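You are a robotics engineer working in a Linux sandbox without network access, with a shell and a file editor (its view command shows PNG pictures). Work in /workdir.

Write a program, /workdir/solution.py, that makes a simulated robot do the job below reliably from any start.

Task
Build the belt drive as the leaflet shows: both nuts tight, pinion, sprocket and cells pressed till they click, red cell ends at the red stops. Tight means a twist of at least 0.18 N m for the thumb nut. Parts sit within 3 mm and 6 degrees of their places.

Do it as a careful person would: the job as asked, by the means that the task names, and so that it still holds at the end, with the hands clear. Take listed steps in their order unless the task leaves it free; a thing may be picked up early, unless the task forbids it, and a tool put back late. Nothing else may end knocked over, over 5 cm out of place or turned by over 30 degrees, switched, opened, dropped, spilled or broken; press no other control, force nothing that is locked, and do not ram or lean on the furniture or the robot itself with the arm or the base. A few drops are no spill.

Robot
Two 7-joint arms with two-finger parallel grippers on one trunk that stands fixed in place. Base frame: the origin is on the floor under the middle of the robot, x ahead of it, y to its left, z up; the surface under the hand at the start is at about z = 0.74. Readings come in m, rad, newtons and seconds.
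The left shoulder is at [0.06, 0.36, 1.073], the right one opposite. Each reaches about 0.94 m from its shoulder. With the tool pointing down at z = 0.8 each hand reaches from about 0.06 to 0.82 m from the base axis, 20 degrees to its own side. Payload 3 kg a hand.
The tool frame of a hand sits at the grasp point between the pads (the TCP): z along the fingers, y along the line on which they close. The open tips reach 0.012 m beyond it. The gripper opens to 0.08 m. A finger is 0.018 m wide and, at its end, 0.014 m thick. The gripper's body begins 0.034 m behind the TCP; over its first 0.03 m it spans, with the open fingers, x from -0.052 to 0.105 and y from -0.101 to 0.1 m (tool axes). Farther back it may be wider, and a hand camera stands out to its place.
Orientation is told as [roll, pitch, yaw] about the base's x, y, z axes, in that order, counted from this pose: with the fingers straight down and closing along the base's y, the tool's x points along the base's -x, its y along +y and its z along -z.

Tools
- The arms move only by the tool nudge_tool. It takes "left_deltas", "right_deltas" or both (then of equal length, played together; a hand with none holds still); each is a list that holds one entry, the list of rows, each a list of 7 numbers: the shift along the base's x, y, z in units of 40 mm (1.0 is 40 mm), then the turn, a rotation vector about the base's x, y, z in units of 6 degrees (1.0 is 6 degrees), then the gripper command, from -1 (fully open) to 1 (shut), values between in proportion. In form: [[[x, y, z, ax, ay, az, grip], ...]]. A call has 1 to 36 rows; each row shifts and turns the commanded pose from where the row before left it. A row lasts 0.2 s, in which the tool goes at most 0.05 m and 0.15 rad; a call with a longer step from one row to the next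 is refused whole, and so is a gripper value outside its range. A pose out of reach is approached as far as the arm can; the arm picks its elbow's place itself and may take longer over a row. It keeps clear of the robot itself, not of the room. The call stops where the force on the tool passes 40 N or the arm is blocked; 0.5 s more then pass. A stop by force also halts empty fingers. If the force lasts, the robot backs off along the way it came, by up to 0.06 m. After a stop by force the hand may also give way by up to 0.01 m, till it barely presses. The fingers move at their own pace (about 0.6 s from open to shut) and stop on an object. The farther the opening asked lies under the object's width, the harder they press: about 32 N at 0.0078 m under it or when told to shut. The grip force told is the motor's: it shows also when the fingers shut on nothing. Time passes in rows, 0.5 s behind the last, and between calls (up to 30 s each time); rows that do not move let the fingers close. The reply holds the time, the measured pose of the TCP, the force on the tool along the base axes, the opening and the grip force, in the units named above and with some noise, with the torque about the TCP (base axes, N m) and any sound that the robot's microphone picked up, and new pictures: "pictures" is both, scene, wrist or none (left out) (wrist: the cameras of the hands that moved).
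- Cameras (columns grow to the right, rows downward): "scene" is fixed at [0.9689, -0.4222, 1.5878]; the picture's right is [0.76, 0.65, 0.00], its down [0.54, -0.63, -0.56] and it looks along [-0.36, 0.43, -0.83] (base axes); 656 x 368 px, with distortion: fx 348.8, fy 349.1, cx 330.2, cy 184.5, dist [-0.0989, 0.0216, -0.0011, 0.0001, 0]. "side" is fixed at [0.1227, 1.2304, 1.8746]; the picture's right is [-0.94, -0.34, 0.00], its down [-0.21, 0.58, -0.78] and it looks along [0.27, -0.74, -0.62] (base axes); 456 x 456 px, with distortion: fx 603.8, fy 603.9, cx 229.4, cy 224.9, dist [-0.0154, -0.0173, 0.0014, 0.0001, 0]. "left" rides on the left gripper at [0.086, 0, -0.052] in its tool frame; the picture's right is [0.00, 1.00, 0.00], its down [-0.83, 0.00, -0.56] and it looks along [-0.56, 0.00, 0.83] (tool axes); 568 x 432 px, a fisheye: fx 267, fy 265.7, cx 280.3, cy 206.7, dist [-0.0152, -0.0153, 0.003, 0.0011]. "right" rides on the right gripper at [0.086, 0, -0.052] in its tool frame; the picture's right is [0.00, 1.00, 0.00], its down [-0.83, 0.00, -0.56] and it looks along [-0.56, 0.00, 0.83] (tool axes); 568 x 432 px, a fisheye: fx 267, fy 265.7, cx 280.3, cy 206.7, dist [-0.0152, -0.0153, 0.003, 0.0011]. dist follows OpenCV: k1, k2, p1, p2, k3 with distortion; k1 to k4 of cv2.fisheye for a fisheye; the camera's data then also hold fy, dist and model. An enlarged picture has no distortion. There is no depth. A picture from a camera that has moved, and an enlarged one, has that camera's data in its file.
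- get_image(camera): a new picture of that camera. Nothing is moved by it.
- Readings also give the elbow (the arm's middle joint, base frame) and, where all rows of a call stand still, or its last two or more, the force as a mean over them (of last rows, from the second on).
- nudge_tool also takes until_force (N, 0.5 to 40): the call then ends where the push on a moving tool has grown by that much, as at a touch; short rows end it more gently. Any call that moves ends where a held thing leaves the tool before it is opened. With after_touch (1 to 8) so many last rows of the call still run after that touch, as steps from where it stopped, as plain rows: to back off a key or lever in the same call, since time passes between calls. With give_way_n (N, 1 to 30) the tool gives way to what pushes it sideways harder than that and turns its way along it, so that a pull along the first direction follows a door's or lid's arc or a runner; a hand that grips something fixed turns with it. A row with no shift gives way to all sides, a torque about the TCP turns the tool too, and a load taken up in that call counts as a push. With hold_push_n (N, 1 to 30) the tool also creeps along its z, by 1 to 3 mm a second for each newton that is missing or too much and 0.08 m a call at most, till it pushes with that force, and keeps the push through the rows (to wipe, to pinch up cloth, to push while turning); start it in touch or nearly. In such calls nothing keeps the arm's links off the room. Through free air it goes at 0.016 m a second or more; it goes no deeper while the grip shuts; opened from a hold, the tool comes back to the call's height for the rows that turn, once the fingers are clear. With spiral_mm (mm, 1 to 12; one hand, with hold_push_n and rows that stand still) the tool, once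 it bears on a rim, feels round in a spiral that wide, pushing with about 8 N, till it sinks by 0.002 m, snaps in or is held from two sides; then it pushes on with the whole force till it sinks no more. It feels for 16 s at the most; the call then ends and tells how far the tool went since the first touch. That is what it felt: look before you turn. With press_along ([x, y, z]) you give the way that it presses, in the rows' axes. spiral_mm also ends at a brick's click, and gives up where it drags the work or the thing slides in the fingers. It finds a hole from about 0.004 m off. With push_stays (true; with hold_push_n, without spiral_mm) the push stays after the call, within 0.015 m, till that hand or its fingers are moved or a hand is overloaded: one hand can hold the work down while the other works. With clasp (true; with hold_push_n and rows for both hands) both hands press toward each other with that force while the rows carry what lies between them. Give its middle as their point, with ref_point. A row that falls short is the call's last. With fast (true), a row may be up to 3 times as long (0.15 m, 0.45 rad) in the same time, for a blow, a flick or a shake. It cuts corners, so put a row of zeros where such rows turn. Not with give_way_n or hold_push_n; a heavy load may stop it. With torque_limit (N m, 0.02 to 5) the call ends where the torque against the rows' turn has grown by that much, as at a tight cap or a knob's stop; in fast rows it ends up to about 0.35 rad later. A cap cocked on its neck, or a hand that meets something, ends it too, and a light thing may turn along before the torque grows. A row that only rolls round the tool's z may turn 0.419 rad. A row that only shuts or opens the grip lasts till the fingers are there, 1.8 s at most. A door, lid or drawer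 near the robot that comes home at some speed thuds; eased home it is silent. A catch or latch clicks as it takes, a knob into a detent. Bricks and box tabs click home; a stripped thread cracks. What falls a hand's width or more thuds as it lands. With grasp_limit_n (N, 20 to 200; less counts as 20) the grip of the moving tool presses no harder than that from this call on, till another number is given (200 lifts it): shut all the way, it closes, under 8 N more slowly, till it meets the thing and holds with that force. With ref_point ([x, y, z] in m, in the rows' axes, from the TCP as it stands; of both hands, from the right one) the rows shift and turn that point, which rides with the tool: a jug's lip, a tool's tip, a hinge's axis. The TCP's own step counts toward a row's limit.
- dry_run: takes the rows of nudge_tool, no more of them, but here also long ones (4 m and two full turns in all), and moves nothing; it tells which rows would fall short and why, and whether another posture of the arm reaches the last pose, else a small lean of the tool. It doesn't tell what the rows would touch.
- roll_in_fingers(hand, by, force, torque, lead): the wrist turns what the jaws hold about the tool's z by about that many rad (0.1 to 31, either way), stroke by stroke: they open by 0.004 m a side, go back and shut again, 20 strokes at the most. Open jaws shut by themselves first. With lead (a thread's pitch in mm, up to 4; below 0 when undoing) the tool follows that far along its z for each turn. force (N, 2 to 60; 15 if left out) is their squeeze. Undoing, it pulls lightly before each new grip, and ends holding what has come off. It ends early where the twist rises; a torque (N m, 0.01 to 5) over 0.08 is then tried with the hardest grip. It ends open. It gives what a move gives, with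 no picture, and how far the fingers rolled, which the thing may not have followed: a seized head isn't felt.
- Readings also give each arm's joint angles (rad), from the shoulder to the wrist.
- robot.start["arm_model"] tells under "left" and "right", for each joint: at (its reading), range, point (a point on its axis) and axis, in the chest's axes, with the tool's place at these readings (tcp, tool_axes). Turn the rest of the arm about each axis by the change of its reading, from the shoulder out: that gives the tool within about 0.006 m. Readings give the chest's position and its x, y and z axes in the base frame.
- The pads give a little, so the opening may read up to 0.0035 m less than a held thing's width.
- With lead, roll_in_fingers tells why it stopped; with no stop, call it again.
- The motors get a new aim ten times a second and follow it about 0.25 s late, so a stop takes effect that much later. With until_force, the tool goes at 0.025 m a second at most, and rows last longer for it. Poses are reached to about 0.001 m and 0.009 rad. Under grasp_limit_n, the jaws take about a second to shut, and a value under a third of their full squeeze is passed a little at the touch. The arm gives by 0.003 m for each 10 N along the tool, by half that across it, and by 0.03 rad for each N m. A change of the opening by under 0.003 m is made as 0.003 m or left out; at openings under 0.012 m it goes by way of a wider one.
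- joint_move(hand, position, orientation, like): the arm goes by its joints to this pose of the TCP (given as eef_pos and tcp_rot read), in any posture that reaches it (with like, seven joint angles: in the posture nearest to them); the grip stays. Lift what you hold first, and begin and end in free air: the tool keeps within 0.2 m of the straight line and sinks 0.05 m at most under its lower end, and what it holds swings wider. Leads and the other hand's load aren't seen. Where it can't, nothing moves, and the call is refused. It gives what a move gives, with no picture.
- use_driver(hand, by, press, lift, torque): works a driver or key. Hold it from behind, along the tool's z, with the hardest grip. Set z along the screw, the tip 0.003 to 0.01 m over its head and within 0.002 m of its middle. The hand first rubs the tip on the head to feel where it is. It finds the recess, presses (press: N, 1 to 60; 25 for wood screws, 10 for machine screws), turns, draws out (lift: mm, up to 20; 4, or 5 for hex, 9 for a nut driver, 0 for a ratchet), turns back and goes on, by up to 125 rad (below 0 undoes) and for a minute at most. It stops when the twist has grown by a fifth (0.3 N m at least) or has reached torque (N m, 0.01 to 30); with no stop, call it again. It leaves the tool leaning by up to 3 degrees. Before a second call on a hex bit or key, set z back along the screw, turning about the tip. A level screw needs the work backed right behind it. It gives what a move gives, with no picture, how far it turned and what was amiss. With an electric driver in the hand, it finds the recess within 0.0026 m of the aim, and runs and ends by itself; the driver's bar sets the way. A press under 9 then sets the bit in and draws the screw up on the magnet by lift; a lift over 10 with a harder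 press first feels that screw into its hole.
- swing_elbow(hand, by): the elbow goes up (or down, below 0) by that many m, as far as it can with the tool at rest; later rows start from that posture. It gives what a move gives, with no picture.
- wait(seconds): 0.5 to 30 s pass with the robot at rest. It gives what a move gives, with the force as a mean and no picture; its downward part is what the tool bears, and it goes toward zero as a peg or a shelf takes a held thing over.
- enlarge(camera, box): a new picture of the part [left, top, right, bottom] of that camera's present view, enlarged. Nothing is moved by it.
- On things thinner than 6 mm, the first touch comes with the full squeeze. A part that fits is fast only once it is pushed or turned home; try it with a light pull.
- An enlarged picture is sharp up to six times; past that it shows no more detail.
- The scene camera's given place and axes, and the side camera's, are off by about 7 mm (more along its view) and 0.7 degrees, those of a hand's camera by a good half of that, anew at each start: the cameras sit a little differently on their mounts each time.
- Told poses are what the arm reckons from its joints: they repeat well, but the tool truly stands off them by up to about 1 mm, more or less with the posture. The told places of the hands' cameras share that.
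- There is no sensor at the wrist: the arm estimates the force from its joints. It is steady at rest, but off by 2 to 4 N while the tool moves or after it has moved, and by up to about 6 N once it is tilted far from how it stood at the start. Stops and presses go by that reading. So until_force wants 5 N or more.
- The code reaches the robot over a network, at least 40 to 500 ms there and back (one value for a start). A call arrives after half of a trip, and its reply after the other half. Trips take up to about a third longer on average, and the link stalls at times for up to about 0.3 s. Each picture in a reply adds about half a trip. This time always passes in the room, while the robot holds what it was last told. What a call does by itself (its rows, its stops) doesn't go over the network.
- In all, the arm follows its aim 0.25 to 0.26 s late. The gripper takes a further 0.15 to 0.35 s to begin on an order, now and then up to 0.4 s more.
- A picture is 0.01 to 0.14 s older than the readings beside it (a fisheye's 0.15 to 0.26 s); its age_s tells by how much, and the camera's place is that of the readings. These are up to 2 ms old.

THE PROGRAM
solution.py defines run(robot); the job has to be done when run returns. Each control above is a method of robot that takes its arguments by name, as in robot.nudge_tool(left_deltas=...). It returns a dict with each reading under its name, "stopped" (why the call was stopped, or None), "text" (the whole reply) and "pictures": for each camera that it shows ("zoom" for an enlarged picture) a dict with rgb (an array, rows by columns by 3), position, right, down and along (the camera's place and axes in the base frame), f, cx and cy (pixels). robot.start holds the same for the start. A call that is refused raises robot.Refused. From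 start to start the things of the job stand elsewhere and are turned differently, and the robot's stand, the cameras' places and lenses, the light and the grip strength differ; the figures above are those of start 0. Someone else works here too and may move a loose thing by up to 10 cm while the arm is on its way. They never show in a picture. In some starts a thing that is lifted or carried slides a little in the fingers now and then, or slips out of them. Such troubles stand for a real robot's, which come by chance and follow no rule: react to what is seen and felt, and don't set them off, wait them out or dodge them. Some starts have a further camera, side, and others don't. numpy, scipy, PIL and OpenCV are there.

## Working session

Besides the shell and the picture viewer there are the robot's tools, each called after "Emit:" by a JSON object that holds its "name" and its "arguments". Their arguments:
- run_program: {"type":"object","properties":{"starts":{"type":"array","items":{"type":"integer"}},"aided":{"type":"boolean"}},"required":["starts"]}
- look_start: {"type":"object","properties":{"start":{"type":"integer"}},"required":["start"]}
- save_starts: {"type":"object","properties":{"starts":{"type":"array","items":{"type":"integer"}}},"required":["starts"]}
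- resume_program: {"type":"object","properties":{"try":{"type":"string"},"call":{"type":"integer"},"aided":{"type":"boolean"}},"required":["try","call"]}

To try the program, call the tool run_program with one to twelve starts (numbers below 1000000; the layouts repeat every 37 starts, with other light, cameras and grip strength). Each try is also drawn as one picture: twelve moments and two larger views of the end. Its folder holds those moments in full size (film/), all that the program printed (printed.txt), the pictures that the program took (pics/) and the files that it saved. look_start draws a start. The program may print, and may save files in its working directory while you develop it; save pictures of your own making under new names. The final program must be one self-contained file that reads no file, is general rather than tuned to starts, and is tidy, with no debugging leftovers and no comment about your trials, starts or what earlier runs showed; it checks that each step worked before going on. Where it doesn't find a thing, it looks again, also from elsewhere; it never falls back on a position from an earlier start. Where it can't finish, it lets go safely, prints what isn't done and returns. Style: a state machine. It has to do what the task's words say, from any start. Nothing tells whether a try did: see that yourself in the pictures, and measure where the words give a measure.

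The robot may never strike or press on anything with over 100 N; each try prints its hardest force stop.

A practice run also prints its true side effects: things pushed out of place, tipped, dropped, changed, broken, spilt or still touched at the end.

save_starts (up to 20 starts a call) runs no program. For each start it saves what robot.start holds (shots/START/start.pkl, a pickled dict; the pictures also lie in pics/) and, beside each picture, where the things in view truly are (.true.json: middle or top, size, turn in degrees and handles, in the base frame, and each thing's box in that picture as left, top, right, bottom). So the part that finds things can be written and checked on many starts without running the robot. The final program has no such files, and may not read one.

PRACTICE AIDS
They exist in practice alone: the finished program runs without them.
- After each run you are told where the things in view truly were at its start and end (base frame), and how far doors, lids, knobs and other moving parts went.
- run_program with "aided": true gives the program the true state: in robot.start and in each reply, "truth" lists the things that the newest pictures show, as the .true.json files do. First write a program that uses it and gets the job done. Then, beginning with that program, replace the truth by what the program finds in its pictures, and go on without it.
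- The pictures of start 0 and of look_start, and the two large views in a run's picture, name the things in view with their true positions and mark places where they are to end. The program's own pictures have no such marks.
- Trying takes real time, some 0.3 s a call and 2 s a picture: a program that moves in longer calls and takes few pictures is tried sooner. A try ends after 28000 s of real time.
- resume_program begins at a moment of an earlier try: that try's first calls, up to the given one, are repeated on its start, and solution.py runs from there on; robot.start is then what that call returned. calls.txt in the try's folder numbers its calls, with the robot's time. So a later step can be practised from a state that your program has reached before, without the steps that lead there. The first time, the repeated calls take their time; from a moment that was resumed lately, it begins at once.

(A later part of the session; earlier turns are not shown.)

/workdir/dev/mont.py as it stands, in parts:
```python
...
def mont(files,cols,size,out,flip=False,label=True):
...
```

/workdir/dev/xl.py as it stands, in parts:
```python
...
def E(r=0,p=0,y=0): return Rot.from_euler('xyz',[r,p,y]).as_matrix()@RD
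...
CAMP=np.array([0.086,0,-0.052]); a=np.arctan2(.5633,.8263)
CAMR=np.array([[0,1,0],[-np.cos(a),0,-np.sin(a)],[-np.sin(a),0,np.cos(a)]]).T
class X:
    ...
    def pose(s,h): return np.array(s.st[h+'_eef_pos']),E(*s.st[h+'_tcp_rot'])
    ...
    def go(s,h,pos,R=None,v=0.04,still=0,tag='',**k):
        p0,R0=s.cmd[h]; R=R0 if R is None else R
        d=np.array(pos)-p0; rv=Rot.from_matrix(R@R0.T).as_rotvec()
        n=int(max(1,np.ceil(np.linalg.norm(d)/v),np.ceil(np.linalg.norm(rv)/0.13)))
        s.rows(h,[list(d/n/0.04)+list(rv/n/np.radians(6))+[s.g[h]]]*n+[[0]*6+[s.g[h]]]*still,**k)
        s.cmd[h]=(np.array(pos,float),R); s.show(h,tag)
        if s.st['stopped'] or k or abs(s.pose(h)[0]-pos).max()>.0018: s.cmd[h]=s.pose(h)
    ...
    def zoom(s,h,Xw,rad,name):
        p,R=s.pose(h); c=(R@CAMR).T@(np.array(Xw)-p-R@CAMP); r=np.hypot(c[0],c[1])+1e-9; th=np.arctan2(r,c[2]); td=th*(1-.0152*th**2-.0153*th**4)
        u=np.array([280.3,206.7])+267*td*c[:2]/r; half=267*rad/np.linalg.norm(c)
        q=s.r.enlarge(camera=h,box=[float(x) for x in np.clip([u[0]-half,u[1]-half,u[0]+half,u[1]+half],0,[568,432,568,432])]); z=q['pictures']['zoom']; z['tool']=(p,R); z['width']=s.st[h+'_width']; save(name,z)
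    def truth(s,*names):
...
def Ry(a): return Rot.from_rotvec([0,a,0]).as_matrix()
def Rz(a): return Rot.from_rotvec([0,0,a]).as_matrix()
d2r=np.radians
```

Emit:
{"name": "run_program", "arguments": {"starts": [35], "aided": true}}

```text
start 35: the program ran to its end; ended at 44 s after 30 calls; force stops 0; side effects: none; picture: runs/014_start35/film.png
truly, at the start (base frame, m): can motor middle [0.658, 0.181, 0.771], turned -55.0 degrees; white bush middle [0.537, 0.322, 0.762], turned -70.0 degrees; white gear middle [0.656, -0.24, 0.757], turned 93.0 degrees; yellow bush middle [0.786, 0.269, 0.766], turned 120.0 degrees; yellow gear middle [0.656, -0.112, 0.761], turned 43.0 degrees; blue bush middle [0.822, 0.014, 0.77], turned 117.0 degrees; blue gear middle [0.555, -0.127, 0.766], turned 105.0 degrees; gear bridge middle [0.78, 0.043, 0.761], turned -90.0 degrees; motor pinion middle [0.595, 0.268, 0.762], turned -90.0 degrees; thumb nut middle [0.76, 0.204, 0.756], turned 3.0 degrees; thumb nut middle [0.7, 0.266, 0.756], turned -23.0 degrees; chain sprocket middle [0.557, -0.305, 0.754], turned 144.0 degrees; cell middle [0.793, -0.157, 0.756], turned 73.0 degrees; cell middle [0.743, -0.278, 0.756], turned -20.0 degrees; drive plate middle [0.658, 0.043, 0.792], turned -90.0 degrees; belt drive work board middle [0.68, 0.043, 0.751], turned -90.0 degrees
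truly, at the end (base frame, m): can motor middle [0.658, 0.181, 0.771], turned -55.0 degrees; white bush middle [0.537, 0.322, 0.762], turned -70.0 degrees; white gear middle [0.656, -0.24, 0.757], turned 93.0 degrees; yellow bush middle [0.786, 0.269, 0.766], turned 120.0 degrees; yellow gear middle [0.656, -0.112, 0.761], turned 43.0 degrees; blue bush middle [0.822, 0.014, 0.77], turned 117.0 degrees; blue gear middle [0.555, -0.127, 0.766], turned 105.0 degrees; gear bridge middle [0.78, 0.043, 0.761], turned -90.0 degrees; motor pinion middle [0.595, 0.268, 0.762], turned -90.0 degrees; thumb nut middle [0.76, 0.204, 0.756], turned 3.0 degrees; thumb nut middle [0.7, 0.266, 0.756], turned -23.0 degrees; chain sprocket middle [0.557, -0.305, 0.754], turned 144.0 degrees; cell middle [0.618, 0.005, 0.771], turned -90.0 degrees; cell middle [0.743, -0.278, 0.756], turned -20.0 degrees; drive plate middle [0.658, 0.043, 0.792], turned -90.0 degrees; belt drive work board middle [0.68, 0.043, 0.751], turned -90.0 degrees
grip 10.7 12 [0.7929, -0.1571, 0.7638] e [-0.1  0.  -0.3] F [-2.6, 0.2, -0.1] w 0.0129 38.2 []
   TRUE cell [0.793, -0.157, 0.855] 73.0 0
   TRUE cell [0.743, -0.278, 0.756] -20.0 0
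   TRUE cell [0.619, 0.004, 0.795] -90.0 18
   TRUE cell [0.743, -0.278, 0.756] -20.0 0
 23.9 36 [0.6154, 0.0068, 0.7847] e [-0.9  1.1  8.6] F [-0.4, 2.3, 0.3] w 0.0129 38.8 ['stopped in row 8 (right hand): the force on the tool changed by as much as was asked; ']
   TRUE cell [0.618, 0.005, 0.777] -90.0 18
   TRUE cell [0.743, -0.278, 0.756] -20.0 0
   TRUE cell [0.618, 0.005, 0.777] -90.0 18
   TRUE cell [0.743, -0.278, 0.756] -20.0 0
   TRUE cell [0.618, 0.005, 0.777] -90.0 18
   TRUE cell [0.743, -0.278, 0.756] -20.0 0
 34.2 51 [0.6182, 0.0043, 0.7951] e [-0.4 -1.4 12.1] F [-1.0, 0.4, 0.7] w 0.0034 0.0 ['stopped in row 6 (right hand): the force on the tool changed by as much as was asked; ']
   TRUE cell [0.618, 0.005, 0.775] -90.0 12
   TRUE cell [0.743, -0.278, 0.756] -20.0 0
press8 35.8 55 [0.6197, 0.0046, 0.7943] e [ 1.5  0.3 -0.8] F [-1.9, -1.3, 8.1] w 0.0034 0.1 []
press14 37.4 60 [0.6198, 0.0044, 0.7899] e [ 0.1 -0.2 -4.4] F [-0.7, -1.6, 13.6] w 0.0034 0.1 ['heard: snap']
press20 39.0 64 [0.62, 0.0045, 0.7898] e [ 0.2  0.1 -0.1] F [-3.0, -3.3, 19.3] w 0.0034 0.0 []
press28 40.6 67 [0.6209, 0.005, 0.7899] e [0.9 0.5 0.1] F [-6.5, -5.5, 27.5] w 0.0034 0.2 []
 41.8 70 [0.6177, 0.0042, 0.8652] e [ -3.2  -0.8 -14.7] F [-0.1, 1.6, 0.1] w 0.0034 0.1 []
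   TRUE cell [0.618, 0.005, 0.771] -90.0 1
   TRUE cell [0.743, -0.278, 0.756] -20.0 0
```

```bash
cd /workdir; cat > solution.py <<'EOF'
import sys; sys.path.insert(0,'/workdir/dev')
from xl import *
def run(robot):
    x=X(robot); D=dict(start=robot.start,views=[])
    def truth():
        return robot.get_image(camera='scene')['truth']
    T={}
    for t in robot.start['truth']: T.setdefault(t['name'],[]).append(t)
    P=np.array(T['drive plate'][0]['centre'][:2])
    def keep(h,tag,q,key):
        z=q['pictures'][key]; z['tool']=x.pose(h); z['width']=x.st[h+'_width']; z['hand']=h; z['tag']=tag; z['truth']=q.get('truth'); D['views'].append(z)
    def nat(h,tag): keep(h,tag,robot.get_image(camera=h),h)
    def zoom(h,Xw,rad,tag):
        p,R=x.pose(h); c=(R@CAMR).T@(np.array(Xw)-p-R@CAMP); r=np.hypot(c[0],c[1])+1e-9; th=np.arctan2(r,c[2]); td=th*(1-.0152*th**2-.0153*th**4)
        u=np.array([280.3,206.7])+267*td*c[:2]/r; half=267*rad/np.linalg.norm(c)
        keep(h,tag,robot.enlarge(camera=h,box=[float(v) for v in np.clip([u[0]-half,u[1]-half,u[0]+half,u[1]+half],0,[568,432,568,432])]),'zoom')
    for h,s in(('right',-1),('left',1)): x.go(h,[.40,s*.40,1.02],E())
    for h,s in(('right',-1),('left',1)):
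        for k,(dx,dy,z,pit,yaw) in enumerate([(-.08,.26,.96,0,0),(.08,.17,.96,12,0),(.02,.06,.90,0,-75),(-.01,0,.88,-20,0),(.06,0,.92,30,0),(.02,-.06,.90,0,75)]):
            x.go(h,[P[0]+dx,P[1]+s*dy,z],Rz(d2r(s*yaw))@Ry(d2r(pit))@E(),still=1); nat(h,'cal%d'%k)
            if k>=2: zoom(h,[*P,.775],.125,'calz%d'%k)
        x.go(h,[P[0],P[1],.92],E())
        allt={}
        for v in [robot.start]+D['views']:
            for t in v['truth']:
                if not any(u['name']==t['name'] and np.linalg.norm(np.subtract(u['centre'],t['centre']))<.02 for u in allt.values()): allt[len(allt)]=t
        ts=[t for t in allt.values() if any(n in t['name'] for n in('motor','bush','gear','nut','sprocket','cell')) and (s*(t['centre'][1]-P[1]+.04)>0)]
        for t in sorted(ts,key=lambda t:s*t['centre'][1]):
            c=np.array(t['centre'])
            for k,(dx,dy) in enumerate([(-.035,-s*.06),(-.005,s*.06)]):
                p=np.array([min(c[0]+dx,.81),c[1]+dy,.885]); d=p[:2]-[.06,s*.36]; 
                if np.linalg.norm(d)>.79: p[:2]=np.array([.06,s*.36])+d/np.linalg.norm(d)*.79
                x.go(h,p,E(),still=1); zoom(h,c,.11 if 'bridge' in t['name'] else .05,t['name'])
        x.go(h,[.40,s*.40,1.02],E())
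    pickle.dump(D,open('data.pkl','wb'))
    print('real',time.time()-x.t0)
EOF
```

```text
(no output)
```

Emit:
{"name": "run_program", "arguments": {"starts": [37,42,46,49,52,53,54,60,65,66,67,73], "aided": true}}

```text
start 37: the program crashed; ended at 0 s after 1 calls; force stops 0; side effects: none; picture: runs/015_start37/film.png
truly, at the start (base frame, m): can motor middle [0.558, 0.167, 0.771], turned 162.0 degrees; white bush middle [0.649, 0.286, 0.762], turned 85.0 degrees; white gear middle [0.701, -0.258, 0.757], turned -87.0 degrees; yellow bush middle [0.736, 0.08, 0.766], turned -179.0 degrees; yellow gear middle [0.799, -0.095, 0.757], turned -116.0 degrees; blue bush middle [0.773, 0.218, 0.77], turned -54.0 degrees; blue gear middle [0.518, -0.183, 0.763], turned -2.0 degrees; gear bridge middle [0.78, 0.043, 0.761], turned -90.0 degrees; motor pinion middle [0.595, 0.268, 0.762], turned -90.0 degrees; thumb nut middle [0.696, 0.224, 0.756], turned -13.0 degrees; thumb nut middle [0.769, 0.262, 0.756], turned 117.0 degrees; chain sprocket middle [0.564, -0.275, 0.756], turned -89.0 degrees; cell middle [0.877, -0.18, 0.747], turned 83.0 degrees; cell middle [0.82, -0.283, 0.756], turned 29.0 degrees; drive plate middle [0.658, 0.043, 0.792], turned -90.0 degrees; belt drive work board middle [0.68, 0.043, 0.751], turned -90.0 degrees
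truly, at the end (base frame, m): can motor middle [0.558, 0.167, 0.771], turned 162.0 degrees; white bush middle [0.649, 0.286, 0.762], turned 85.0 degrees; white gear middle [0.701, -0.258, 0.757], turned -87.0 degrees; yellow bush middle [0.736, 0.08, 0.766], turned -179.0 degrees; yellow gear middle [0.799, -0.095, 0.757], turned -116.0 degrees; blue bush middle [0.773, 0.218, 0.77], turned -54.0 degrees; blue gear middle [0.518, -0.183, 0.763], turned -2.0 degrees; gear bridge middle [0.78, 0.043, 0.761], turned -90.0 degrees; motor pinion middle [0.595, 0.268, 0.762], turned -90.0 degrees; thumb nut middle [0.696, 0.224, 0.756], turned -13.0 degrees; thumb nut middle [0.769, 0.262, 0.756], turned 117.0 degrees; chain sprocket middle [0.564, -0.275, 0.756], turned -89.0 degrees; cell middle [0.877, -0.18, 0.747], turned 83.0 degrees; cell middle [0.82, -0.283, 0.756], turned 29.0 degrees; drive plate middle [0.658, 0.043, 0.792], turned -90.0 degrees; belt drive work board middle [0.68, 0.043, 0.751], turned -90.0 degrees
Traceback (most recent call last):
  File "solution.py", line 17, in run
    for h,s in(('right',-1),('left',1)): x.go(h,[.40,s*.40,1.02],E())
                                         ~~~~^^^^^^^^^^^^^^^^^^^^^^^^
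  File "/workdir/dev/xl.py", line 25, in go
    s.rows(h,[list(d/n/0.04)+list(rv/n/np.radians(6))+[s.g[h]]]*n+[[0]*6+[s.g[h]]]*still,**k)
    ~~~~~~^^^^^^^^^^^^^^^^^^^^^^^^^^^^^^^^^^^^^^^^^^^^^^^^^^^^^^^^^^^^^^^^^^^^^^^^^^^^^^^^^^^
  File "/workdir/dev/xl.py", line 20, in rows
    s.st=s.r.nudge_tool(**{h+'_deltas':[rows]},**k); return s.st
         ~~~~~~~~~~~~~~^^^^^^^^^^^^^^^^^^^^^^^^^^^^
Refused: -1.0025 is not a number from -1 to 1

start 42: the program crashed; ended at 0 s after 1 calls; force stops 0; side effects: none; picture: runs/015_start42/film.png
truly, at the start (base frame, m): can motor middle [0.494, 0.112, 0.762], turned 142.0 degrees; white bush middle [0.516, 0.329, 0.753], turned 104.0 degrees; white gear middle [0.671, -0.271, 0.757], turned 59.0 degrees; yellow bush middle [0.741, 0.175, 0.766], turned -178.0 degrees; yellow gear middle [0.671, -0.099, 0.761], turned -5.0 degrees; blue bush middle [0.662, 0.247, 0.77], turned -90.0 degrees; blue gear middle [0.512, -0.105, 0.762], turned 125.0 degrees; gear bridge middle [0.78, 0.043, 0.761], turned -90.0 degrees; motor pinion middle [0.595, 0.268, 0.762], turned -90.0 degrees; thumb nut middle [0.834, 0.149, 0.752], turned 99.0 degrees; thumb nut middle [0.833, 0.26, 0.751], turned 75.0 degrees; chain sprocket middle [0.595, -0.212, 0.764], turned -90.0 degrees; cell middle [0.848, -0.174, 0.747], turned -136.0 degrees; cell middle [0.714, -0.188, 0.756], turned 126.0 degrees; drive plate middle [0.658, 0.043, 0.792], turned -90.0 degrees; belt drive work board middle [0.68, 0.043, 0.751], turned -90.0 degrees
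truly, at the end (base frame, m): can motor middle [0.494, 0.112, 0.762], turned 142.0 degrees; white bush middle [0.516, 0.329, 0.753], turned 104.0 degrees; white gear middle [0.671, -0.271, 0.757], turned 59.0 degrees; yellow bush middle [0.741, 0.175, 0.766], turned -178.0 degrees; yellow gear middle [0.671, -0.099, 0.761], turned -5.0 degrees; blue bush middle [0.662, 0.247, 0.77], turned -90.0 degrees; blue gear middle [0.512, -0.105, 0.762], turned 125.0 degrees; gear bridge middle [0.78, 0.043, 0.761], turned -90.0 degrees; motor pinion middle [0.595, 0.268, 0.762], turned -90.0 degrees; thumb nut middle [0.834, 0.149, 0.752], turned 99.0 degrees; thumb nut middle [0.833, 0.26, 0.751], turned 75.0 degrees; chain sprocket middle [0.595, -0.212, 0.764], turned -90.0 degrees; cell middle [0.848, -0.174, 0.747], turned -136.0 degrees; cell middle [0.714, -0.188, 0.756], turned 126.0 degrees; drive plate middle [0.658, 0.043, 0.792], turned -90.0 degrees; belt drive work board middle [0.68, 0.043, 0.751], turned -90.0 degrees
Traceback (most recent call last):
  File "solution.py", line 17, in run
    for h,s in(('right',-1),('left',1)): x.go(h,[.40,s*.40,1.02],E())
                                         ~~~~^^^^^^^^^^^^^^^^^^^^^^^^
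  File "/workdir/dev/xl.py", line 25, in go
    s.rows(h,[list(d/n/0.04)+list(rv/n/np.radians(6))+[s.g[h]]]*n+[[0]*6+[s.g[h]]]*still,**k)
    ~~~~~~^^^^^^^^^^^^^^^^^^^^^^^^^^^^^^^^^^^^^^^^^^^^^^^^^^^^^^^^^^^^^^^^^^^^^^^^^^^^^^^^^^^
  File "/workdir/dev/xl.py", line 20, in rows
    s.st=s.r.nudge_tool(**{h+'_deltas':[rows]},**k); return s.st
         ~~~~~~~~~~~~~~^^^^^^^^^^^^^^^^^^^^^^^^^^^^
Refused: -1.0025 is not a number from -1 to 1

start 46: the program crashed; ended at 0 s after 1 calls; force stops 0; side effects: none; picture: runs/015_start46/film.png
truly, at the start (base frame, m): can motor middle [0.498, -0.047, 0.754], turned -92.0 degrees; white bush middle [0.793, 0.237, 0.762], turned -19.0 degrees; white gear middle [0.658, -0.339, 0.757], turned -107.0 degrees; yellow bush middle [0.715, 0.143, 0.766], turned -72.0 degrees; yellow gear middle [0.68, -0.227, 0.765], turned -90.0 degrees; blue bush middle [0.818, -0.088, 0.77], turned -86.0 degrees; blue gear middle [0.524, -0.203, 0.764], turned -83.0 degrees; gear bridge middle [0.78, -0.057, 0.761], turned -90.0 degrees; motor pinion middle [0.595, 0.168, 0.762], turned -90.0 degrees; thumb nut middle [0.754, 0.077, 0.756], turned -132.0 degrees; thumb nut middle [0.837, 0.137, 0.747], turned -78.0 degrees; chain sprocket middle [0.553, -0.327, 0.756], turned 154.0 degrees; cell middle [0.735, -0.203, 0.756], turned 65.0 degrees; cell middle [0.809, -0.383, 0.756], turned -14.0 degrees; drive plate middle [0.658, -0.057, 0.792], turned -90.0 degrees; belt drive work board middle [0.68, -0.057, 0.751], turned -90.0 degrees
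truly, at the end (base frame, m): can motor middle [0.498, -0.047, 0.754], turned -92.0 degrees; white bush middle [0.793, 0.237, 0.762], turned -19.0 degrees; white gear middle [0.658, -0.339, 0.757], turned -107.0 degrees; yellow bush middle [0.715, 0.143, 0.766], turned -72.0 degrees; yellow gear middle [0.68, -0.227, 0.765], turned -90.0 degrees; blue bush middle [0.818, -0.088, 0.77], turned -86.0 degrees; blue gear middle [0.524, -0.203, 0.764], turned -83.0 degrees; gear bridge middle [0.78, -0.057, 0.761], turned -90.0 degrees; motor pinion middle [0.595, 0.168, 0.762], turned -90.0 degrees; thumb nut middle [0.754, 0.077, 0.756], turned -132.0 degrees; thumb nut middle [0.837, 0.137, 0.747], turned -78.0 degrees; chain sprocket middle [0.553, -0.327, 0.756], turned 154.0 degrees; cell middle [0.735, -0.203, 0.756], turned 65.0 degrees; cell middle [0.809, -0.383, 0.756], turned -14.0 degrees; drive plate middle [0.658, -0.057, 0.792], turned -90.0 degrees; belt drive work board middle [0.68, -0.057, 0.751], turned -90.0 degrees
Traceback (most recent call last):
  File "solution.py", line 17, in run
    for h,s in(('right',-1),('left',1)): x.go(h,[.40,s*.40,1.02],E())
                                         ~~~~^^^^^^^^^^^^^^^^^^^^^^^^
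  File "/workdir/dev/xl.py", line 25, in go
    s.rows(h,[list(d/n/0.04)+list(rv/n/np.radians(6))+[s.g[h]]]*n+[[0]*6+[s.g[h]]]*still,**k)
    ~~~~~~^^^^^^^^^^^^^^^^^^^^^^^^^^^^^^^^^^^^^^^^^^^^^^^^^^^^^^^^^^^^^^^^^^^^^^^^^^^^^^^^^^^
  File "/workdir/dev/xl.py", line 20, in rows
    s.st=s.r.nudge_tool(**{h+'_deltas':[rows]},**k); return s.st
         ~~~~~~~~~~~~~~^^^^^^^^^^^^^^^^^^^^^^^^^^^^
Refused: -1.0025 is not a number from -1 to 1

start 49: the program ran to its end; ended at 107 s after 94 calls; force stops 0; side effects: none; picture: runs/015_start49/film.png
truly, at the start (base frame, m): can motor middle [0.488, 0.272, 0.754], turned -84.0 degrees; white bush middle [0.756, 0.393, 0.762], turned -86.0 degrees; white gear middle [0.701, -0.221, 0.757], turned -144.0 degrees; yellow bush middle [0.743, 0.26, 0.766], turned 67.0 degrees; yellow gear middle [0.68, -0.077, 0.765], turned -90.0 degrees; blue bush middle [0.688, 0.285, 0.77], turned 165.0 degrees; blue gear middle [0.515, -0.048, 0.762], turned 177.0 degrees; gear bridge middle [0.78, 0.093, 0.761], turned -90.0 degrees; motor pinion middle [0.595, 0.318, 0.762], turned -90.0 degrees; thumb nut middle [0.8, 0.225, 0.756], turned 36.0 degrees; thumb nut middle [0.745, 0.305, 0.756], turned -128.0 degrees; chain sprocket middle [0.595, -0.162, 0.764], turned -90.0 degrees; cell middle [0.806, -0.111, 0.756], turned -173.0 degrees; cell middle [0.835, -0.178, 0.747], turned -95.0 degrees; drive plate middle [0.658, 0.093, 0.792], turned -90.0 degrees; belt drive work board middle [0.68, 0.093, 0.751], turned -90.0 degrees
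truly, at the end (base frame, m): can motor middle [0.488, 0.272, 0.754], turned -84.0 degrees; white bush middle [0.756, 0.393, 0.762], turned -86.0 degrees; white gear middle [0.701, -0.221, 0.757], turned -144.0 degrees; yellow bush middle [0.743, 0.26, 0.766], turned 67.0 degrees; yellow gear middle [0.68, -0.077, 0.765], turned -90.0 degrees; blue bush middle [0.688, 0.285, 0.77], turned 165.0 degrees; blue gear middle [0.515, -0.048, 0.762], turned 177.0 degrees; gear bridge middle [0.78, 0.093, 0.761], turned -90.0 degrees; motor pinion middle [0.595, 0.318, 0.762], turned -90.0 degrees; thumb nut middle [0.8, 0.225, 0.756], turned 36.0 degrees; thumb nut middle [0.745, 0.305, 0.756], turned -128.0 degrees; chain sprocket middle [0.595, -0.162, 0.764], turned -90.0 degrees; cell middle [0.806, -0.111, 0.756], turned -173.0 degrees; cell middle [0.835, -0.178, 0.747], turned -95.0 degrees
 18.0 24 [0.6898, 0.0936, 0.9041] e [-28.2   0.6 -15.9] F [-0.6, 0.7, 0.7] w 0.0799 0.2 ['right hand out of reach, approached as far as the arm can: row 5 (row 5: the arm is stretched; short by 0.01 m and 0.105 rad)']
 26.6 41 [0.4792, 0.0109, 0.8834] e [-0.8 -1.1 -1.6] F [-2.5, 1.2, 0.6] w 0.0799 0.1 []
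 34.3 56 [0.7703, -0.0516, 0.8835] e [-0.7 -0.6 -1.5] F [-0.7, -1.1, 0.6] w 0.0799 0.1 []
 51.6 85 [0.3994, -0.4001, 1.0183] e [-0.6 -0.1 -1.7] F [-1.0, 0.4, 1.6] w 0.0799 0.1 []
 65.7 106 [0.7133, 0.0927, 0.9174] e [-4.7 -0.3 -2.6] F [-2.4, 0.5, -0.9] w 0.0799 0.1 ['left hand out of reach, approached as far as the arm can: row 7 (row 7: the arm is stretched; short by 0.005 m and 0.052 rad)']
real 164.9660849571228

start 52: the program ran to its end; ended at 130 s after 94 calls; force stops 0; side effects: none; picture: runs/015_start52/film.png
truly, at the start (base frame, m): can motor middle [0.5, 0.18, 0.754], turned 92.0 degrees; white bush middle [0.659, 0.327, 0.762], turned 109.0 degrees; white gear middle [0.692, -0.313, 0.757], turned 12.0 degrees; yellow bush middle [0.795, 0.215, 0.766], turned -63.0 degrees; yellow gear middle [0.805, -0.18, 0.757], turned -1.0 degrees; blue bush middle [0.738, 0.183, 0.77], turned -52.0 degrees; blue gear middle [0.803, -0.26, 0.766], turned 178.0 degrees; gear bridge middle [0.78, -0.007, 0.761], turned -90.0 degrees; motor pinion middle [0.595, 0.218, 0.762], turned -90.0 degrees; thumb nut middle [0.699, 0.129, 0.756], turned -88.0 degrees; thumb nut middle [0.773, 0.176, 0.756], turned -180.0 degrees; chain sprocket middle [0.531, -0.268, 0.755], turned 28.0 degrees; cell middle [0.665, -0.204, 0.756], turned -27.0 degrees; cell middle [0.764, -0.345, 0.756], turned -16.0 degrees; drive plate middle [0.658, -0.007, 0.792], turned -90.0 degrees; belt drive work board middle [0.68, -0.007, 0.751], turned -90.0 degrees
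truly, at the end (base frame, m): can motor middle [0.5, 0.18, 0.754], turned 92.0 degrees; white bush middle [0.659, 0.327, 0.762], turned 109.0 degrees; white gear middle [0.692, -0.313, 0.757], turned 12.0 degrees; yellow bush middle [0.795, 0.215, 0.766], turned -63.0 degrees; yellow gear middle [0.805, -0.18, 0.757], turned -1.0 degrees; blue bush middle [0.738, 0.183, 0.77], turned -52.0 degrees; blue gear middle [0.803, -0.26, 0.766], turned 178.0 degrees; gear bridge middle [0.78, -0.007, 0.761], turned -90.0 degrees; motor pinion middle [0.595, 0.218, 0.762], turned -90.0 degrees; thumb nut middle [0.699, 0.129, 0.756], turned -88.0 degrees; thumb nut middle [0.773, 0.176, 0.756], turned -180.0 degrees; chain sprocket middle [0.531, -0.268, 0.755], turned 28.0 degrees; cell middle [0.665, -0.204, 0.756], turned -27.0 degrees; cell middle [0.764, -0.345, 0.756], turned -16.0 degrees
 20.9 30 [0.7055, -0.0064, 0.9122] e [-12.5   0.6  -7.8] F [0.8, -2.0, -1.6] w 0.08 0.0 ['right hand out of reach, approached as far as the arm can: row 6 (row 6: the arm is stretched; short by 0.004 m and 0.035 rad)']
 54.9 75 [0.6859, -0.3745, 0.885] e [-1.1 -1.5  0. ] F [-0.2, -2.6, -0.5] w 0.08 0.2 []
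 63.1 85 [0.3982, -0.4012, 1.0192] e [-1.8 -1.2 -0.8] F [1.0, -2.5, -0.6] w 0.08 0.1 []
 79.4 106 [0.703, -0.0072, 0.9114] e [-15.   -0.2  -8.6] F [0.8, 0.7, 1.3] w 0.08 0.2 ['left hand out of reach, approached as far as the arm can: row 6 (row 6: the arm is stretched; short by 0.006 m and 0.07 rad)']
real 171.9831063747406

start 53: the program ran to its end; ended at 117 s after 94 calls; force stops 0; side effects: none; picture: runs/015_start53/film.png
truly, at the start (base frame, m): can motor middle [0.562, 0.014, 0.771], turned 155.0 degrees; white bush middle [0.732, 0.312, 0.762], turned -19.0 degrees; white gear middle [0.538, -0.161, 0.757], turned 158.0 degrees; yellow bush middle [0.843, 0.012, 0.746], turned -100.0 degrees; yellow gear middle [0.653, -0.113, 0.761], turned 149.0 degrees; blue bush middle [0.817, 0.198, 0.77], turned -177.0 degrees; blue gear middle [0.662, -0.282, 0.766], turned 177.0 degrees; gear bridge middle [0.78, 0.043, 0.761], turned -90.0 degrees; motor pinion middle [0.595, 0.268, 0.762], turned -90.0 degrees; thumb nut middle [0.796, 0.235, 0.756], turned -100.0 degrees; thumb nut middle [0.702, 0.256, 0.756], turned 20.0 degrees; chain sprocket middle [0.556, -0.247, 0.756], turned -151.0 degrees; cell middle [0.83, -0.119, 0.754], turned 22.0 degrees; cell middle [0.793, -0.279, 0.756], turned -92.0 degrees; drive plate middle [0.658, 0.043, 0.792], turned -90.0 degrees; belt drive work board middle [0.68, 0.043, 0.751], turned -90.0 degrees
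truly, at the end (base frame, m): can motor middle [0.562, 0.014, 0.771], turned 155.0 degrees; white bush middle [0.732, 0.312, 0.762], turned -19.0 degrees; white gear middle [0.538, -0.161, 0.757], turned 158.0 degrees; yellow bush middle [0.843, 0.012, 0.746], turned -100.0 degrees; yellow gear middle [0.653, -0.113, 0.761], turned 149.0 degrees; blue bush middle [0.817, 0.198, 0.77], turned -177.0 degrees; blue gear middle [0.662, -0.282, 0.766], turned 177.0 degrees; gear bridge middle [0.78, 0.043, 0.761], turned -90.0 degrees; motor pinion middle [0.595, 0.268, 0.762], turned -90.0 degrees; thumb nut middle [0.796, 0.235, 0.756], turned -100.0 degrees; thumb nut middle [0.702, 0.256, 0.756], turned 20.0 degrees; chain sprocket middle [0.556, -0.247, 0.756], turned -151.0 degrees; cell middle [0.83, -0.119, 0.754], turned 22.0 degrees; cell middle [0.793, -0.279, 0.756], turned -92.0 degrees
 19.8 28 [0.6964, 0.0422, 0.9078] e [-21.6  -0.8 -12.2] F [-0.1, -2.0, 0.6] w 0.08 0.0 ['right hand out of reach, approached as far as the arm can: row 6 (row 6: the arm is stretched; short by 0.012 m and 0.122 rad)']
 40.4 61 [0.5328, -0.2227, 0.8851] e [-0.2 -1.7  0.1] F [0.9, -1.1, 1.0] w 0.08 0.0 []
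 70.8 101 [0.7091, 0.0429, 0.9146] e [-8.9 -0.1 -5.4] F [0.8, 0.7, 0.8] w 0.08 0.0 ['left hand out of reach, approached as far as the arm can: row 7 (row 7: the arm is stretched; short by 0.01 m and 0.105 rad)']
real 163.80242395401

start 54: the program crashed; ended at 0 s after 0 calls; force stops 0; side effects: none; picture: runs/015_start54/film.png
truly, at the start (base frame, m): can motor middle [0.54, -0.029, 0.771], turned 58.0 degrees; white bush middle [0.521, 0.3, 0.746], turned -111.0 degrees; white gear middle [0.692, -0.237, 0.761], turned 127.0 degrees; yellow bush middle [0.78, 0.252, 0.766], turned 172.0 degrees; yellow gear middle [0.712, -0.121, 0.761], turned -176.0 degrees; blue bush middle [0.844, 0.153, 0.761], turned -99.0 degrees; blue gear middle [0.554, -0.137, 0.766], turned 20.0 degrees; gear bridge middle [0.78, 0.043, 0.761], turned -90.0 degrees; motor pinion middle [0.595, 0.268, 0.762], turned -90.0 degrees; thumb nut middle [0.757, 0.207, 0.756], turned 167.0 degrees; thumb nut middle [0.73, 0.268, 0.756], turned -90.0 degrees; chain sprocket middle [0.579, -0.253, 0.756], turned -144.0 degrees; cell middle [0.793, -0.18, 0.756], turned 79.0 degrees; cell middle [0.809, -0.255, 0.756], turned 134.0 degrees; blue t-shirt middle [0.782, -0.437, 0.775], its own corners (two of the hem, then the upper outer ends) [[0.705, -0.444, 0.745], [0.777, -0.435, 0.745], [0.833, -0.538, 0.745], [0.728, -0.362, 0.745]], the middle of its top edge [0.868, -0.461, 0.749], 20% lying open; laundry basket middle [0.78, -0.45, 0.78], turned -90.0 degrees
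truly, at the end (base frame, m): can motor middle [0.54, -0.029, 0.771], turned 58.0 degrees; white bush middle [0.521, 0.3, 0.746], turned -111.0 degrees; white gear middle [0.692, -0.237, 0.761], turned 127.0 degrees; yellow bush middle [0.78, 0.252, 0.766], turned 172.0 degrees; yellow gear middle [0.712, -0.121, 0.761], turned -176.0 degrees; blue bush middle [0.844, 0.153, 0.761], turned -99.0 degrees; blue gear middle [0.554, -0.137, 0.766], turned 20.0 degrees; gear bridge middle [0.78, 0.043, 0.761], turned -90.0 degrees; motor pinion middle [0.595, 0.268, 0.762], turned -90.0 degrees; thumb nut middle [0.757, 0.207, 0.756], turned 167.0 degrees; thumb nut middle [0.73, 0.268, 0.756], turned -90.0 degrees; chain sprocket middle [0.579, -0.253, 0.756], turned -144.0 degrees; cell middle [0.793, -0.18, 0.756], turned 79.0 degrees; cell middle [0.809, -0.255, 0.756], turned 134.0 degrees; blue t-shirt middle [0.782, -0.437, 0.775], its own corners (two of the hem, then the upper outer ends) [[0.705, -0.444, 0.745], [0.777, -0.435, 0.745], [0.833, -0.538, 0.745], [0.728, -0.362, 0.745]], the middle of its top edge [0.868, -0.461, 0.749], 20% lying open; laundry basket middle [0.78, -0.45, 0.78], turned -90.0 degrees
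Traceback (most recent call last):
  File "solution.py", line 9, in run
    P=np.array(T['drive plate'][0]['centre'][:2])
               ~^^^^^^^^^^^^^^^
KeyError: 'drive plate'

start 60: the program crashed; ended at 0 s after 1 calls; force stops 0; side effects: none; picture: runs/015_start60/film.png
truly, at the start (base frame, m): can motor middle [0.569, 0.095, 0.771], turned -93.0 degrees; white bush middle [0.584, 0.312, 0.762], turned 131.0 degrees; white gear middle [0.594, -0.154, 0.762], turned -4.0 degrees; yellow bush middle [0.692, 0.257, 0.766], turned -42.0 degrees; yellow gear middle [0.813, -0.151, 0.757], turned 16.0 degrees; blue bush middle [0.846, 0.133, 0.751], turned 83.0 degrees; blue gear middle [0.522, -0.173, 0.763], turned -4.0 degrees; gear bridge middle [0.78, 0.043, 0.761], turned -90.0 degrees; motor pinion middle [0.595, 0.268, 0.762], turned -90.0 degrees; thumb nut middle [0.695, 0.198, 0.756], turned -26.0 degrees; thumb nut middle [0.807, 0.242, 0.756], turned 65.0 degrees; chain sprocket middle [0.562, -0.306, 0.754], turned 119.0 degrees; cell middle [0.731, -0.122, 0.756], turned -85.0 degrees; cell middle [0.798, -0.237, 0.756], turned 174.0 degrees; drive plate middle [0.658, 0.043, 0.792], turned -90.0 degrees; belt drive work board middle [0.68, 0.043, 0.751], turned -90.0 degrees
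truly, at the end (base frame, m): can motor middle [0.569, 0.095, 0.771], turned -93.0 degrees; white bush middle [0.584, 0.312, 0.762], turned 131.0 degrees; white gear middle [0.594, -0.154, 0.762], turned -4.0 degrees; yellow bush middle [0.692, 0.257, 0.766], turned -42.0 degrees; yellow gear middle [0.813, -0.151, 0.757], turned 16.0 degrees; blue bush middle [0.846, 0.133, 0.751], turned 83.0 degrees; blue gear middle [0.522, -0.173, 0.763], turned -4.0 degrees; gear bridge middle [0.78, 0.043, 0.761], turned -90.0 degrees; motor pinion middle [0.595, 0.268, 0.762], turned -90.0 degrees; thumb nut middle [0.695, 0.198, 0.756], turned -26.0 degrees; thumb nut middle [0.807, 0.242, 0.756], turned 65.0 degrees; chain sprocket middle [0.562, -0.306, 0.754], turned 119.0 degrees; cell middle [0.731, -0.122, 0.756], turned -85.0 degrees; cell middle [0.798, -0.237, 0.756], turned 174.0 degrees; drive plate middle [0.658, 0.043, 0.792], turned -90.0 degrees; belt drive work board middle [0.68, 0.043, 0.751], turned -90.0 degrees
Traceback (most recent call last):
  File "solution.py", line 17, in run
    for h,s in(('right',-1),('left',1)): x.go(h,[.40,s*.40,1.02],E())
                                         ~~~~^^^^^^^^^^^^^^^^^^^^^^^^
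  File "/workdir/dev/xl.py", line 25, in go
    s.rows(h,[list(d/n/0.04)+list(rv/n/np.radians(6))+[s.g[h]]]*n+[[0]*6+[s.g[h]]]*still,**k)
    ~~~~~~^^^^^^^^^^^^^^^^^^^^^^^^^^^^^^^^^^^^^^^^^^^^^^^^^^^^^^^^^^^^^^^^^^^^^^^^^^^^^^^^^^^
  File "/workdir/dev/xl.py", line 20, in rows
    s.st=s.r.nudge_tool(**{h+'_deltas':[rows]},**k); return s.st
         ~~~~~~~~~~~~~~^^^^^^^^^^^^^^^^^^^^^^^^^^^^
Refused: -1.0025 is not a number from -1 to 1

start 65: the program ran to its end; ended at 102 s after 94 calls; force stops 0; side effects: none; picture: runs/015_start65/film.png
truly, at the start (base frame, m): can motor middle [0.485, 0.174, 0.762], turned -62.0 degrees; white bush middle [0.699, 0.308, 0.762], turned -26.0 degrees; white gear middle [0.52, -0.107, 0.753], turned -149.0 degrees; yellow bush middle [0.697, 0.198, 0.766], turned 163.0 degrees; yellow gear middle [0.713, -0.101, 0.757], turned 103.0 degrees; blue bush middle [0.846, 0.228, 0.746], turned -94.0 degrees; blue gear middle [0.643, -0.226, 0.766], turned -70.0 degrees; gear bridge middle [0.78, 0.043, 0.761], turned -90.0 degrees; motor pinion middle [0.595, 0.268, 0.762], turned -90.0 degrees; thumb nut middle [0.73, 0.208, 0.756], turned -90.0 degrees; thumb nut middle [0.721, 0.254, 0.756], turned 120.0 degrees; chain sprocket middle [0.557, -0.278, 0.756], turned -174.0 degrees; cell middle [0.855, -0.148, 0.747], turned 109.0 degrees; cell middle [0.711, -0.242, 0.756], turned 98.0 degrees; drive plate middle [0.658, 0.043, 0.792], turned -90.0 degrees; belt drive work board middle [0.68, 0.043, 0.751], turned -90.0 degrees
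truly, at the end (base frame, m): can motor middle [0.485, 0.174, 0.762], turned -62.0 degrees; white bush middle [0.699, 0.308, 0.762], turned -26.0 degrees; white gear middle [0.52, -0.107, 0.753], turned -149.0 degrees; yellow bush middle [0.697, 0.198, 0.766], turned 163.0 degrees; yellow gear middle [0.713, -0.101, 0.757], turned 103.0 degrees; blue bush middle [0.846, 0.228, 0.746], turned -94.0 degrees; blue gear middle [0.643, -0.226, 0.766], turned -70.0 degrees; gear bridge middle [0.78, 0.043, 0.761], turned -90.0 degrees; motor pinion middle [0.595, 0.268, 0.762], turned -90.0 degrees; thumb nut middle [0.73, 0.208, 0.756], turned -90.0 degrees; thumb nut middle [0.721, 0.254, 0.756], turned 120.0 degrees; chain sprocket middle [0.557, -0.278, 0.756], turned -174.0 degrees; cell middle [0.855, -0.148, 0.747], turned 109.0 degrees; cell middle [0.711, -0.242, 0.756], turned 98.0 degrees
 16.6 24 [0.697, 0.0426, 0.9082] e [-21.   -0.4 -11.8] F [0.6, 1.8, -1.6] w 0.08 0.1 ['right hand out of reach, approached as far as the arm can: row 6 (row 6: the arm is stretched; short by 0.012 m and 0.122 rad)']
 62.3 103 [0.709, 0.0427, 0.915] e [-9.  -0.3 -5. ] F [1.8, 0.0, 0.3] w 0.08 0.0 ['left hand out of reach, approached as far as the arm can: row 7 (row 7: the arm is stretched; short by 0.011 m and 0.105 rad)']
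 70.2 115 [0.7453, -0.0169, 0.8828] e [ 0.3  0.1 -2.2] F [2.5, -0.2, -0.7] w 0.08 0.2 []
real 158.28906798362732

start 66: the program crashed; ended at 0 s after 0 calls; force stops 0; side effects: none; picture: runs/015_start66/film.png
truly, at the start (base frame, m): can motor middle [0.542, 0.172, 0.754], turned 91.0 degrees; white bush middle [0.772, 0.452, 0.753], turned 21.0 degrees; white gear middle [0.694, -0.149, 0.757], turned 162.0 degrees; yellow bush middle [0.742, 0.241, 0.766], turned -70.0 degrees; yellow gear middle [0.706, -0.065, 0.762], turned -129.0 degrees; blue bush middle [0.777, 0.223, 0.77], turned -131.0 degrees; blue gear middle [0.565, -0.05, 0.762], turned 87.0 degrees; gear bridge middle [0.83, 0.093, 0.761], turned -90.0 degrees; motor pinion middle [0.645, 0.318, 0.762], turned -90.0 degrees; thumb nut middle [0.768, 0.284, 0.756], turned 94.0 degrees; thumb nut middle [0.848, 0.313, 0.756], turned -113.0 degrees; chain sprocket middle [0.577, -0.202, 0.754], turned -142.0 degrees; cell middle [0.86, -0.11, 0.756], turned 15.0 degrees; cell middle [0.795, -0.242, 0.756], turned 173.0 degrees; blue t-shirt middle [0.833, -0.387, 0.775], its own corners (two of the hem, then the upper outer ends) [[0.755, -0.394, 0.745], [0.827, -0.384, 0.745], [0.883, -0.488, 0.745], [0.779, -0.311, 0.745]], the middle of its top edge [0.918, -0.411, 0.749], 20% lying open; laundry basket middle [0.83, -0.4, 0.78], turned -90.0 degrees
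truly, at the end (base frame, m): can motor middle [0.542, 0.172, 0.754], turned 91.0 degrees; white bush middle [0.772, 0.452, 0.753], turned 21.0 degrees; white gear middle [0.694, -0.149, 0.757], turned 162.0 degrees; yellow bush middle [0.742, 0.241, 0.766], turned -70.0 degrees; yellow gear middle [0.706, -0.065, 0.762], turned -129.0 degrees; blue bush middle [0.777, 0.223, 0.77], turned -131.0 degrees; blue gear middle [0.565, -0.05, 0.762], turned 87.0 degrees; gear bridge middle [0.83, 0.093, 0.761], turned -90.0 degrees; motor pinion middle [0.645, 0.318, 0.762], turned -90.0 degrees; thumb nut middle [0.768, 0.284, 0.756], turned 94.0 degrees; thumb nut middle [0.848, 0.313, 0.756], turned -113.0 degrees; chain sprocket middle [0.577, -0.202, 0.754], turned -142.0 degrees; cell middle [0.86, -0.11, 0.756], turned 15.0 degrees; cell middle [0.795, -0.242, 0.756], turned 173.0 degrees; blue t-shirt middle [0.833, -0.387, 0.775], its own corners (two of the hem, then the upper outer ends) [[0.755, -0.394, 0.745], [0.827, -0.384, 0.745], [0.883, -0.488, 0.745], [0.779, -0.311, 0.745]], the middle of its top edge [0.918, -0.411, 0.749], 20% lying open; laundry basket middle [0.83, -0.4, 0.78], turned -90.0 degrees
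Traceback (most recent call last):
  File "solution.py", line 9, in run
    P=np.array(T['drive plate'][0]['centre'][:2])
               ~^^^^^^^^^^^^^^^
KeyError: 'drive plate'

start 67: the program ran to its end; ended at 95 s after 94 calls; force stops 0; side effects: none; picture: runs/015_start67/film.png
truly, at the start (base frame, m): can motor middle [0.543, -0.135, 0.771], turned -69.0 degrees; white bush middle [0.552, 0.247, 0.762], turned 11.0 degrees; white gear middle [0.807, -0.302, 0.757], turned 53.0 degrees; yellow bush middle [0.706, 0.098, 0.766], turned -77.0 degrees; yellow gear middle [0.695, -0.258, 0.757], turned -2.0 degrees; blue bush middle [0.849, 0.106, 0.746], turned -90.0 degrees; blue gear middle [0.512, -0.209, 0.762], turned 11.0 degrees; gear bridge middle [0.78, -0.057, 0.761], turned -90.0 degrees; motor pinion middle [0.595, 0.168, 0.762], turned -90.0 degrees; thumb nut middle [0.784, 0.093, 0.756], turned -167.0 degrees; thumb nut middle [0.73, 0.168, 0.756], turned -90.0 degrees; chain sprocket middle [0.568, -0.321, 0.756], turned 35.0 degrees; cell middle [0.755, -0.227, 0.762], turned -90.0 degrees; cell middle [0.751, -0.376, 0.756], turned -47.0 degrees; drive plate middle [0.658, -0.057, 0.792], turned -90.0 degrees; belt drive work board middle [0.68, -0.057, 0.751], turned -90.0 degrees
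truly, at the end (base frame, m): can motor middle [0.543, -0.135, 0.771], turned -69.0 degrees; white bush middle [0.552, 0.247, 0.762], turned 11.0 degrees; white gear middle [0.807, -0.302, 0.757], turned 53.0 degrees; yellow bush middle [0.706, 0.098, 0.766], turned -77.0 degrees; yellow gear middle [0.695, -0.258, 0.757], turned -2.0 degrees; blue bush middle [0.849, 0.106, 0.746], turned -90.0 degrees; blue gear middle [0.512, -0.209, 0.762], turned 11.0 degrees; gear bridge middle [0.78, -0.057, 0.761], turned -90.0 degrees; motor pinion middle [0.595, 0.168, 0.762], turned -90.0 degrees; thumb nut middle [0.784, 0.093, 0.756], turned -167.0 degrees; thumb nut middle [0.73, 0.168, 0.756], turned -90.0 degrees; chain sprocket middle [0.568, -0.321, 0.756], turned 35.0 degrees; cell middle [0.755, -0.227, 0.762], turned -90.0 degrees; cell middle [0.751, -0.376, 0.756], turned -47.0 degrees
 18.3 23 [0.7108, -0.0572, 0.9154] e [-7.2 -0.2 -4.6] F [-0.1, -1.1, -1.9] w 0.08 0.0 ['right hand out of reach, approached as far as the arm can: row 7 (row 7: the arm is stretched; short by 0.009 m and 0.087 rad)']
 64.5 90 [0.695, -0.0562, 0.907] e [-23.    0.8 -13. ] F [-0.8, 1.9, 0.5] w 0.08 0.2 ['left hand out of reach, approached as far as the arm can: row 6 (row 6: the arm is stretched; short by 0.012 m and 0.122 rad)']
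real 143.11698150634766

start 73: the program ran to its end; ended at 129 s after 94 calls; force stops 0; side effects: none; picture: runs/015_start73/film.png
truly, at the start (base frame, m): can motor middle [0.498, 0.256, 0.754], turned 90.0 degrees; white bush middle [0.619, 0.305, 0.762], turned 136.0 degrees; white gear middle [0.679, -0.27, 0.757], turned -31.0 degrees; yellow bush middle [0.821, 0.186, 0.766], turned -4.0 degrees; yellow gear middle [0.632, -0.128, 0.757], turned 166.0 degrees; blue bush middle [0.76, 0.267, 0.77], turned 154.0 degrees; blue gear middle [0.556, -0.115, 0.766], turned 85.0 degrees; gear bridge middle [0.78, 0.043, 0.761], turned -90.0 degrees; motor pinion middle [0.595, 0.268, 0.762], turned -90.0 degrees; thumb nut middle [0.772, 0.176, 0.756], turned 117.0 degrees; thumb nut middle [0.698, 0.272, 0.756], turned 145.0 degrees; chain sprocket middle [0.556, -0.246, 0.756], turned -25.0 degrees; cell middle [0.782, -0.142, 0.756], turned -79.0 degrees; cell middle [0.774, -0.251, 0.756], turned -95.0 degrees; blue t-shirt middle [0.782, -0.437, 0.775], its own corners (two of the hem, then the upper outer ends) [[0.705, -0.444, 0.745], [0.777, -0.435, 0.745], [0.833, -0.538, 0.745], [0.728, -0.362, 0.745]], the middle of its top edge [0.868, -0.461, 0.749], 20% lying open; drive plate middle [0.658, 0.043, 0.792], turned -90.0 degrees
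truly, at the end (base frame, m): can motor middle [0.498, 0.256, 0.754], turned 90.0 degrees; white bush middle [0.619, 0.305, 0.762], turned 136.0 degrees; white gear middle [0.679, -0.27, 0.757], turned -31.0 degrees; yellow bush middle [0.821, 0.186, 0.766], turned -4.0 degrees; yellow gear middle [0.632, -0.128, 0.757], turned 166.0 degrees; blue bush middle [0.76, 0.267, 0.77], turned 154.0 degrees; blue gear middle [0.556, -0.115, 0.766], turned 85.0 degrees; gear bridge middle [0.78, 0.043, 0.761], turned -90.0 degrees; motor pinion middle [0.595, 0.268, 0.762], turned -90.0 degrees; thumb nut middle [0.772, 0.176, 0.756], turned 117.0 degrees; thumb nut middle [0.698, 0.272, 0.756], turned 145.0 degrees; chain sprocket middle [0.556, -0.246, 0.756], turned -25.0 degrees; cell middle [0.782, -0.142, 0.756], turned -79.0 degrees; cell middle [0.774, -0.251, 0.756], turned -95.0 degrees
 21.8 26 [0.6975, 0.0427, 0.9085] e [-20.5  -0.3 -11.5] F [-0.1, -0.2, 0.5] w 0.08 0.1 ['right hand out of reach, approached as far as the arm can: row 6 (row 6: the arm is stretched; short by 0.012 m and 0.122 rad)']
 79.1 96 [0.7087, 0.0433, 0.9139] e [-9.3  0.3 -6.1] F [0.0, -0.5, -0.1] w 0.08 0.0 ['left hand out of reach, approached as far as the arm can: row 7 (row 7: the arm is stretched; short by 0.01 m and 0.105 rad)']
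real 165.40331435203552
```

```bash
cd /workdir; tail -qn1 runs/015_*/printed.txt; ls -la --time-style=full-iso runs/015_*/data.pkl
```

```text
Refused: -1.0025 is not a number from -1 to 1
Refused: -1.0025 is not a number from -1 to 1
Refused: -1.0025 is not a number from -1 to 1
real 164.9660849571228
real 171.9831063747406
real 163.80242395401
KeyError: 'drive plate'
Refused: -1.0025 is not a number from -1 to 1
real 158.28906798362732
KeyError: 'drive plate'
real 143.11698150634766
real 165.40331435203552
-rw-r--r-- 1 agent agent 46644621 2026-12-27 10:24:09.273908922 +0000 runs/015_start49/data.pkl
-rw-r--r-- 1 agent agent 46645153 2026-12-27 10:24:49.421907119 +0000 runs/015_start52/data.pkl
-rw-r--r-- 1 agent agent 46644874 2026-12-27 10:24:35.029907766 +0000 runs/015_start53/data.pkl
-rw-r--r-- 1 agent agent 46644341 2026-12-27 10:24:01.605909267 +0000 runs/015_start65/data.pkl
-rw-r--r-- 1 agent agent 46644893 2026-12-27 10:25:02.169906547 +0000 runs/015_start67/data.pkl
-rw-r--r-- 1 agent agent 46644895 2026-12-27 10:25:16.741905892 +0000 runs/015_start73/data.pkl
```

```bash
cd /workdir/dev; cat mont.py; cat > /tmp/a.py <<'EOF'
import sys; sys.path.insert(0,'/workdir/dev')
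import pickle,cv2
from mont import mont
D=pickle.load(open('/workdir/runs/015_start53/data.pkl','rb'))
V=[v for v in D['views'] if v['tag'].startswith('cal') and not v['tag'].startswith('calz')]
mont([v['rgb'][:,:,::-1] for v in V],4,480,'/tmp/m1.png')
V=[v for v in D['views'] if not v['tag'].startswith('cal')]
mont([v['rgb'][:,:,::-1] for v in V],7,270,'/tmp/m2.png')
EOF
python3 /tmp/a.py
```

```text
import sys,cv2,numpy as np
def mont(files,cols,size,out,flip=False,label=True):
    ims=[]
    for f in files:
        i=cv2.imread(f) if isinstance(f,str) else f
        if flip: i=i[::-1,::-1]
        s=size/max(i.shape[:2]); i=cv2.resize(i,None,fx=s,fy=s,interpolation=cv2.INTER_AREA if s<1 else cv2.INTER_CUBIC)
        if label and isinstance(f,str): cv2.putText(i,f.split('/')[-1][:-4],(3,14),0,0.5,(0,255,0),1)
        ims.append(i)
    H=max(i.shape[0] for i in ims); W=max(i.shape[1] for i in ims)
    rows=-(-len(ims)//cols); M=np.zeros((rows*H,cols*W,3),np.uint8)
    for k,i in enumerate(ims): M[k//cols*H:k//cols*H+i.shape[0],k%cols*W:k%cols*W+i.shape[1]]=i
    cv2.imwrite(out,M)
if __name__=='__main__':
    mont(sys.argv[4:],int(sys.argv[2]),int(sys.argv[3]),sys.argv[1])
```

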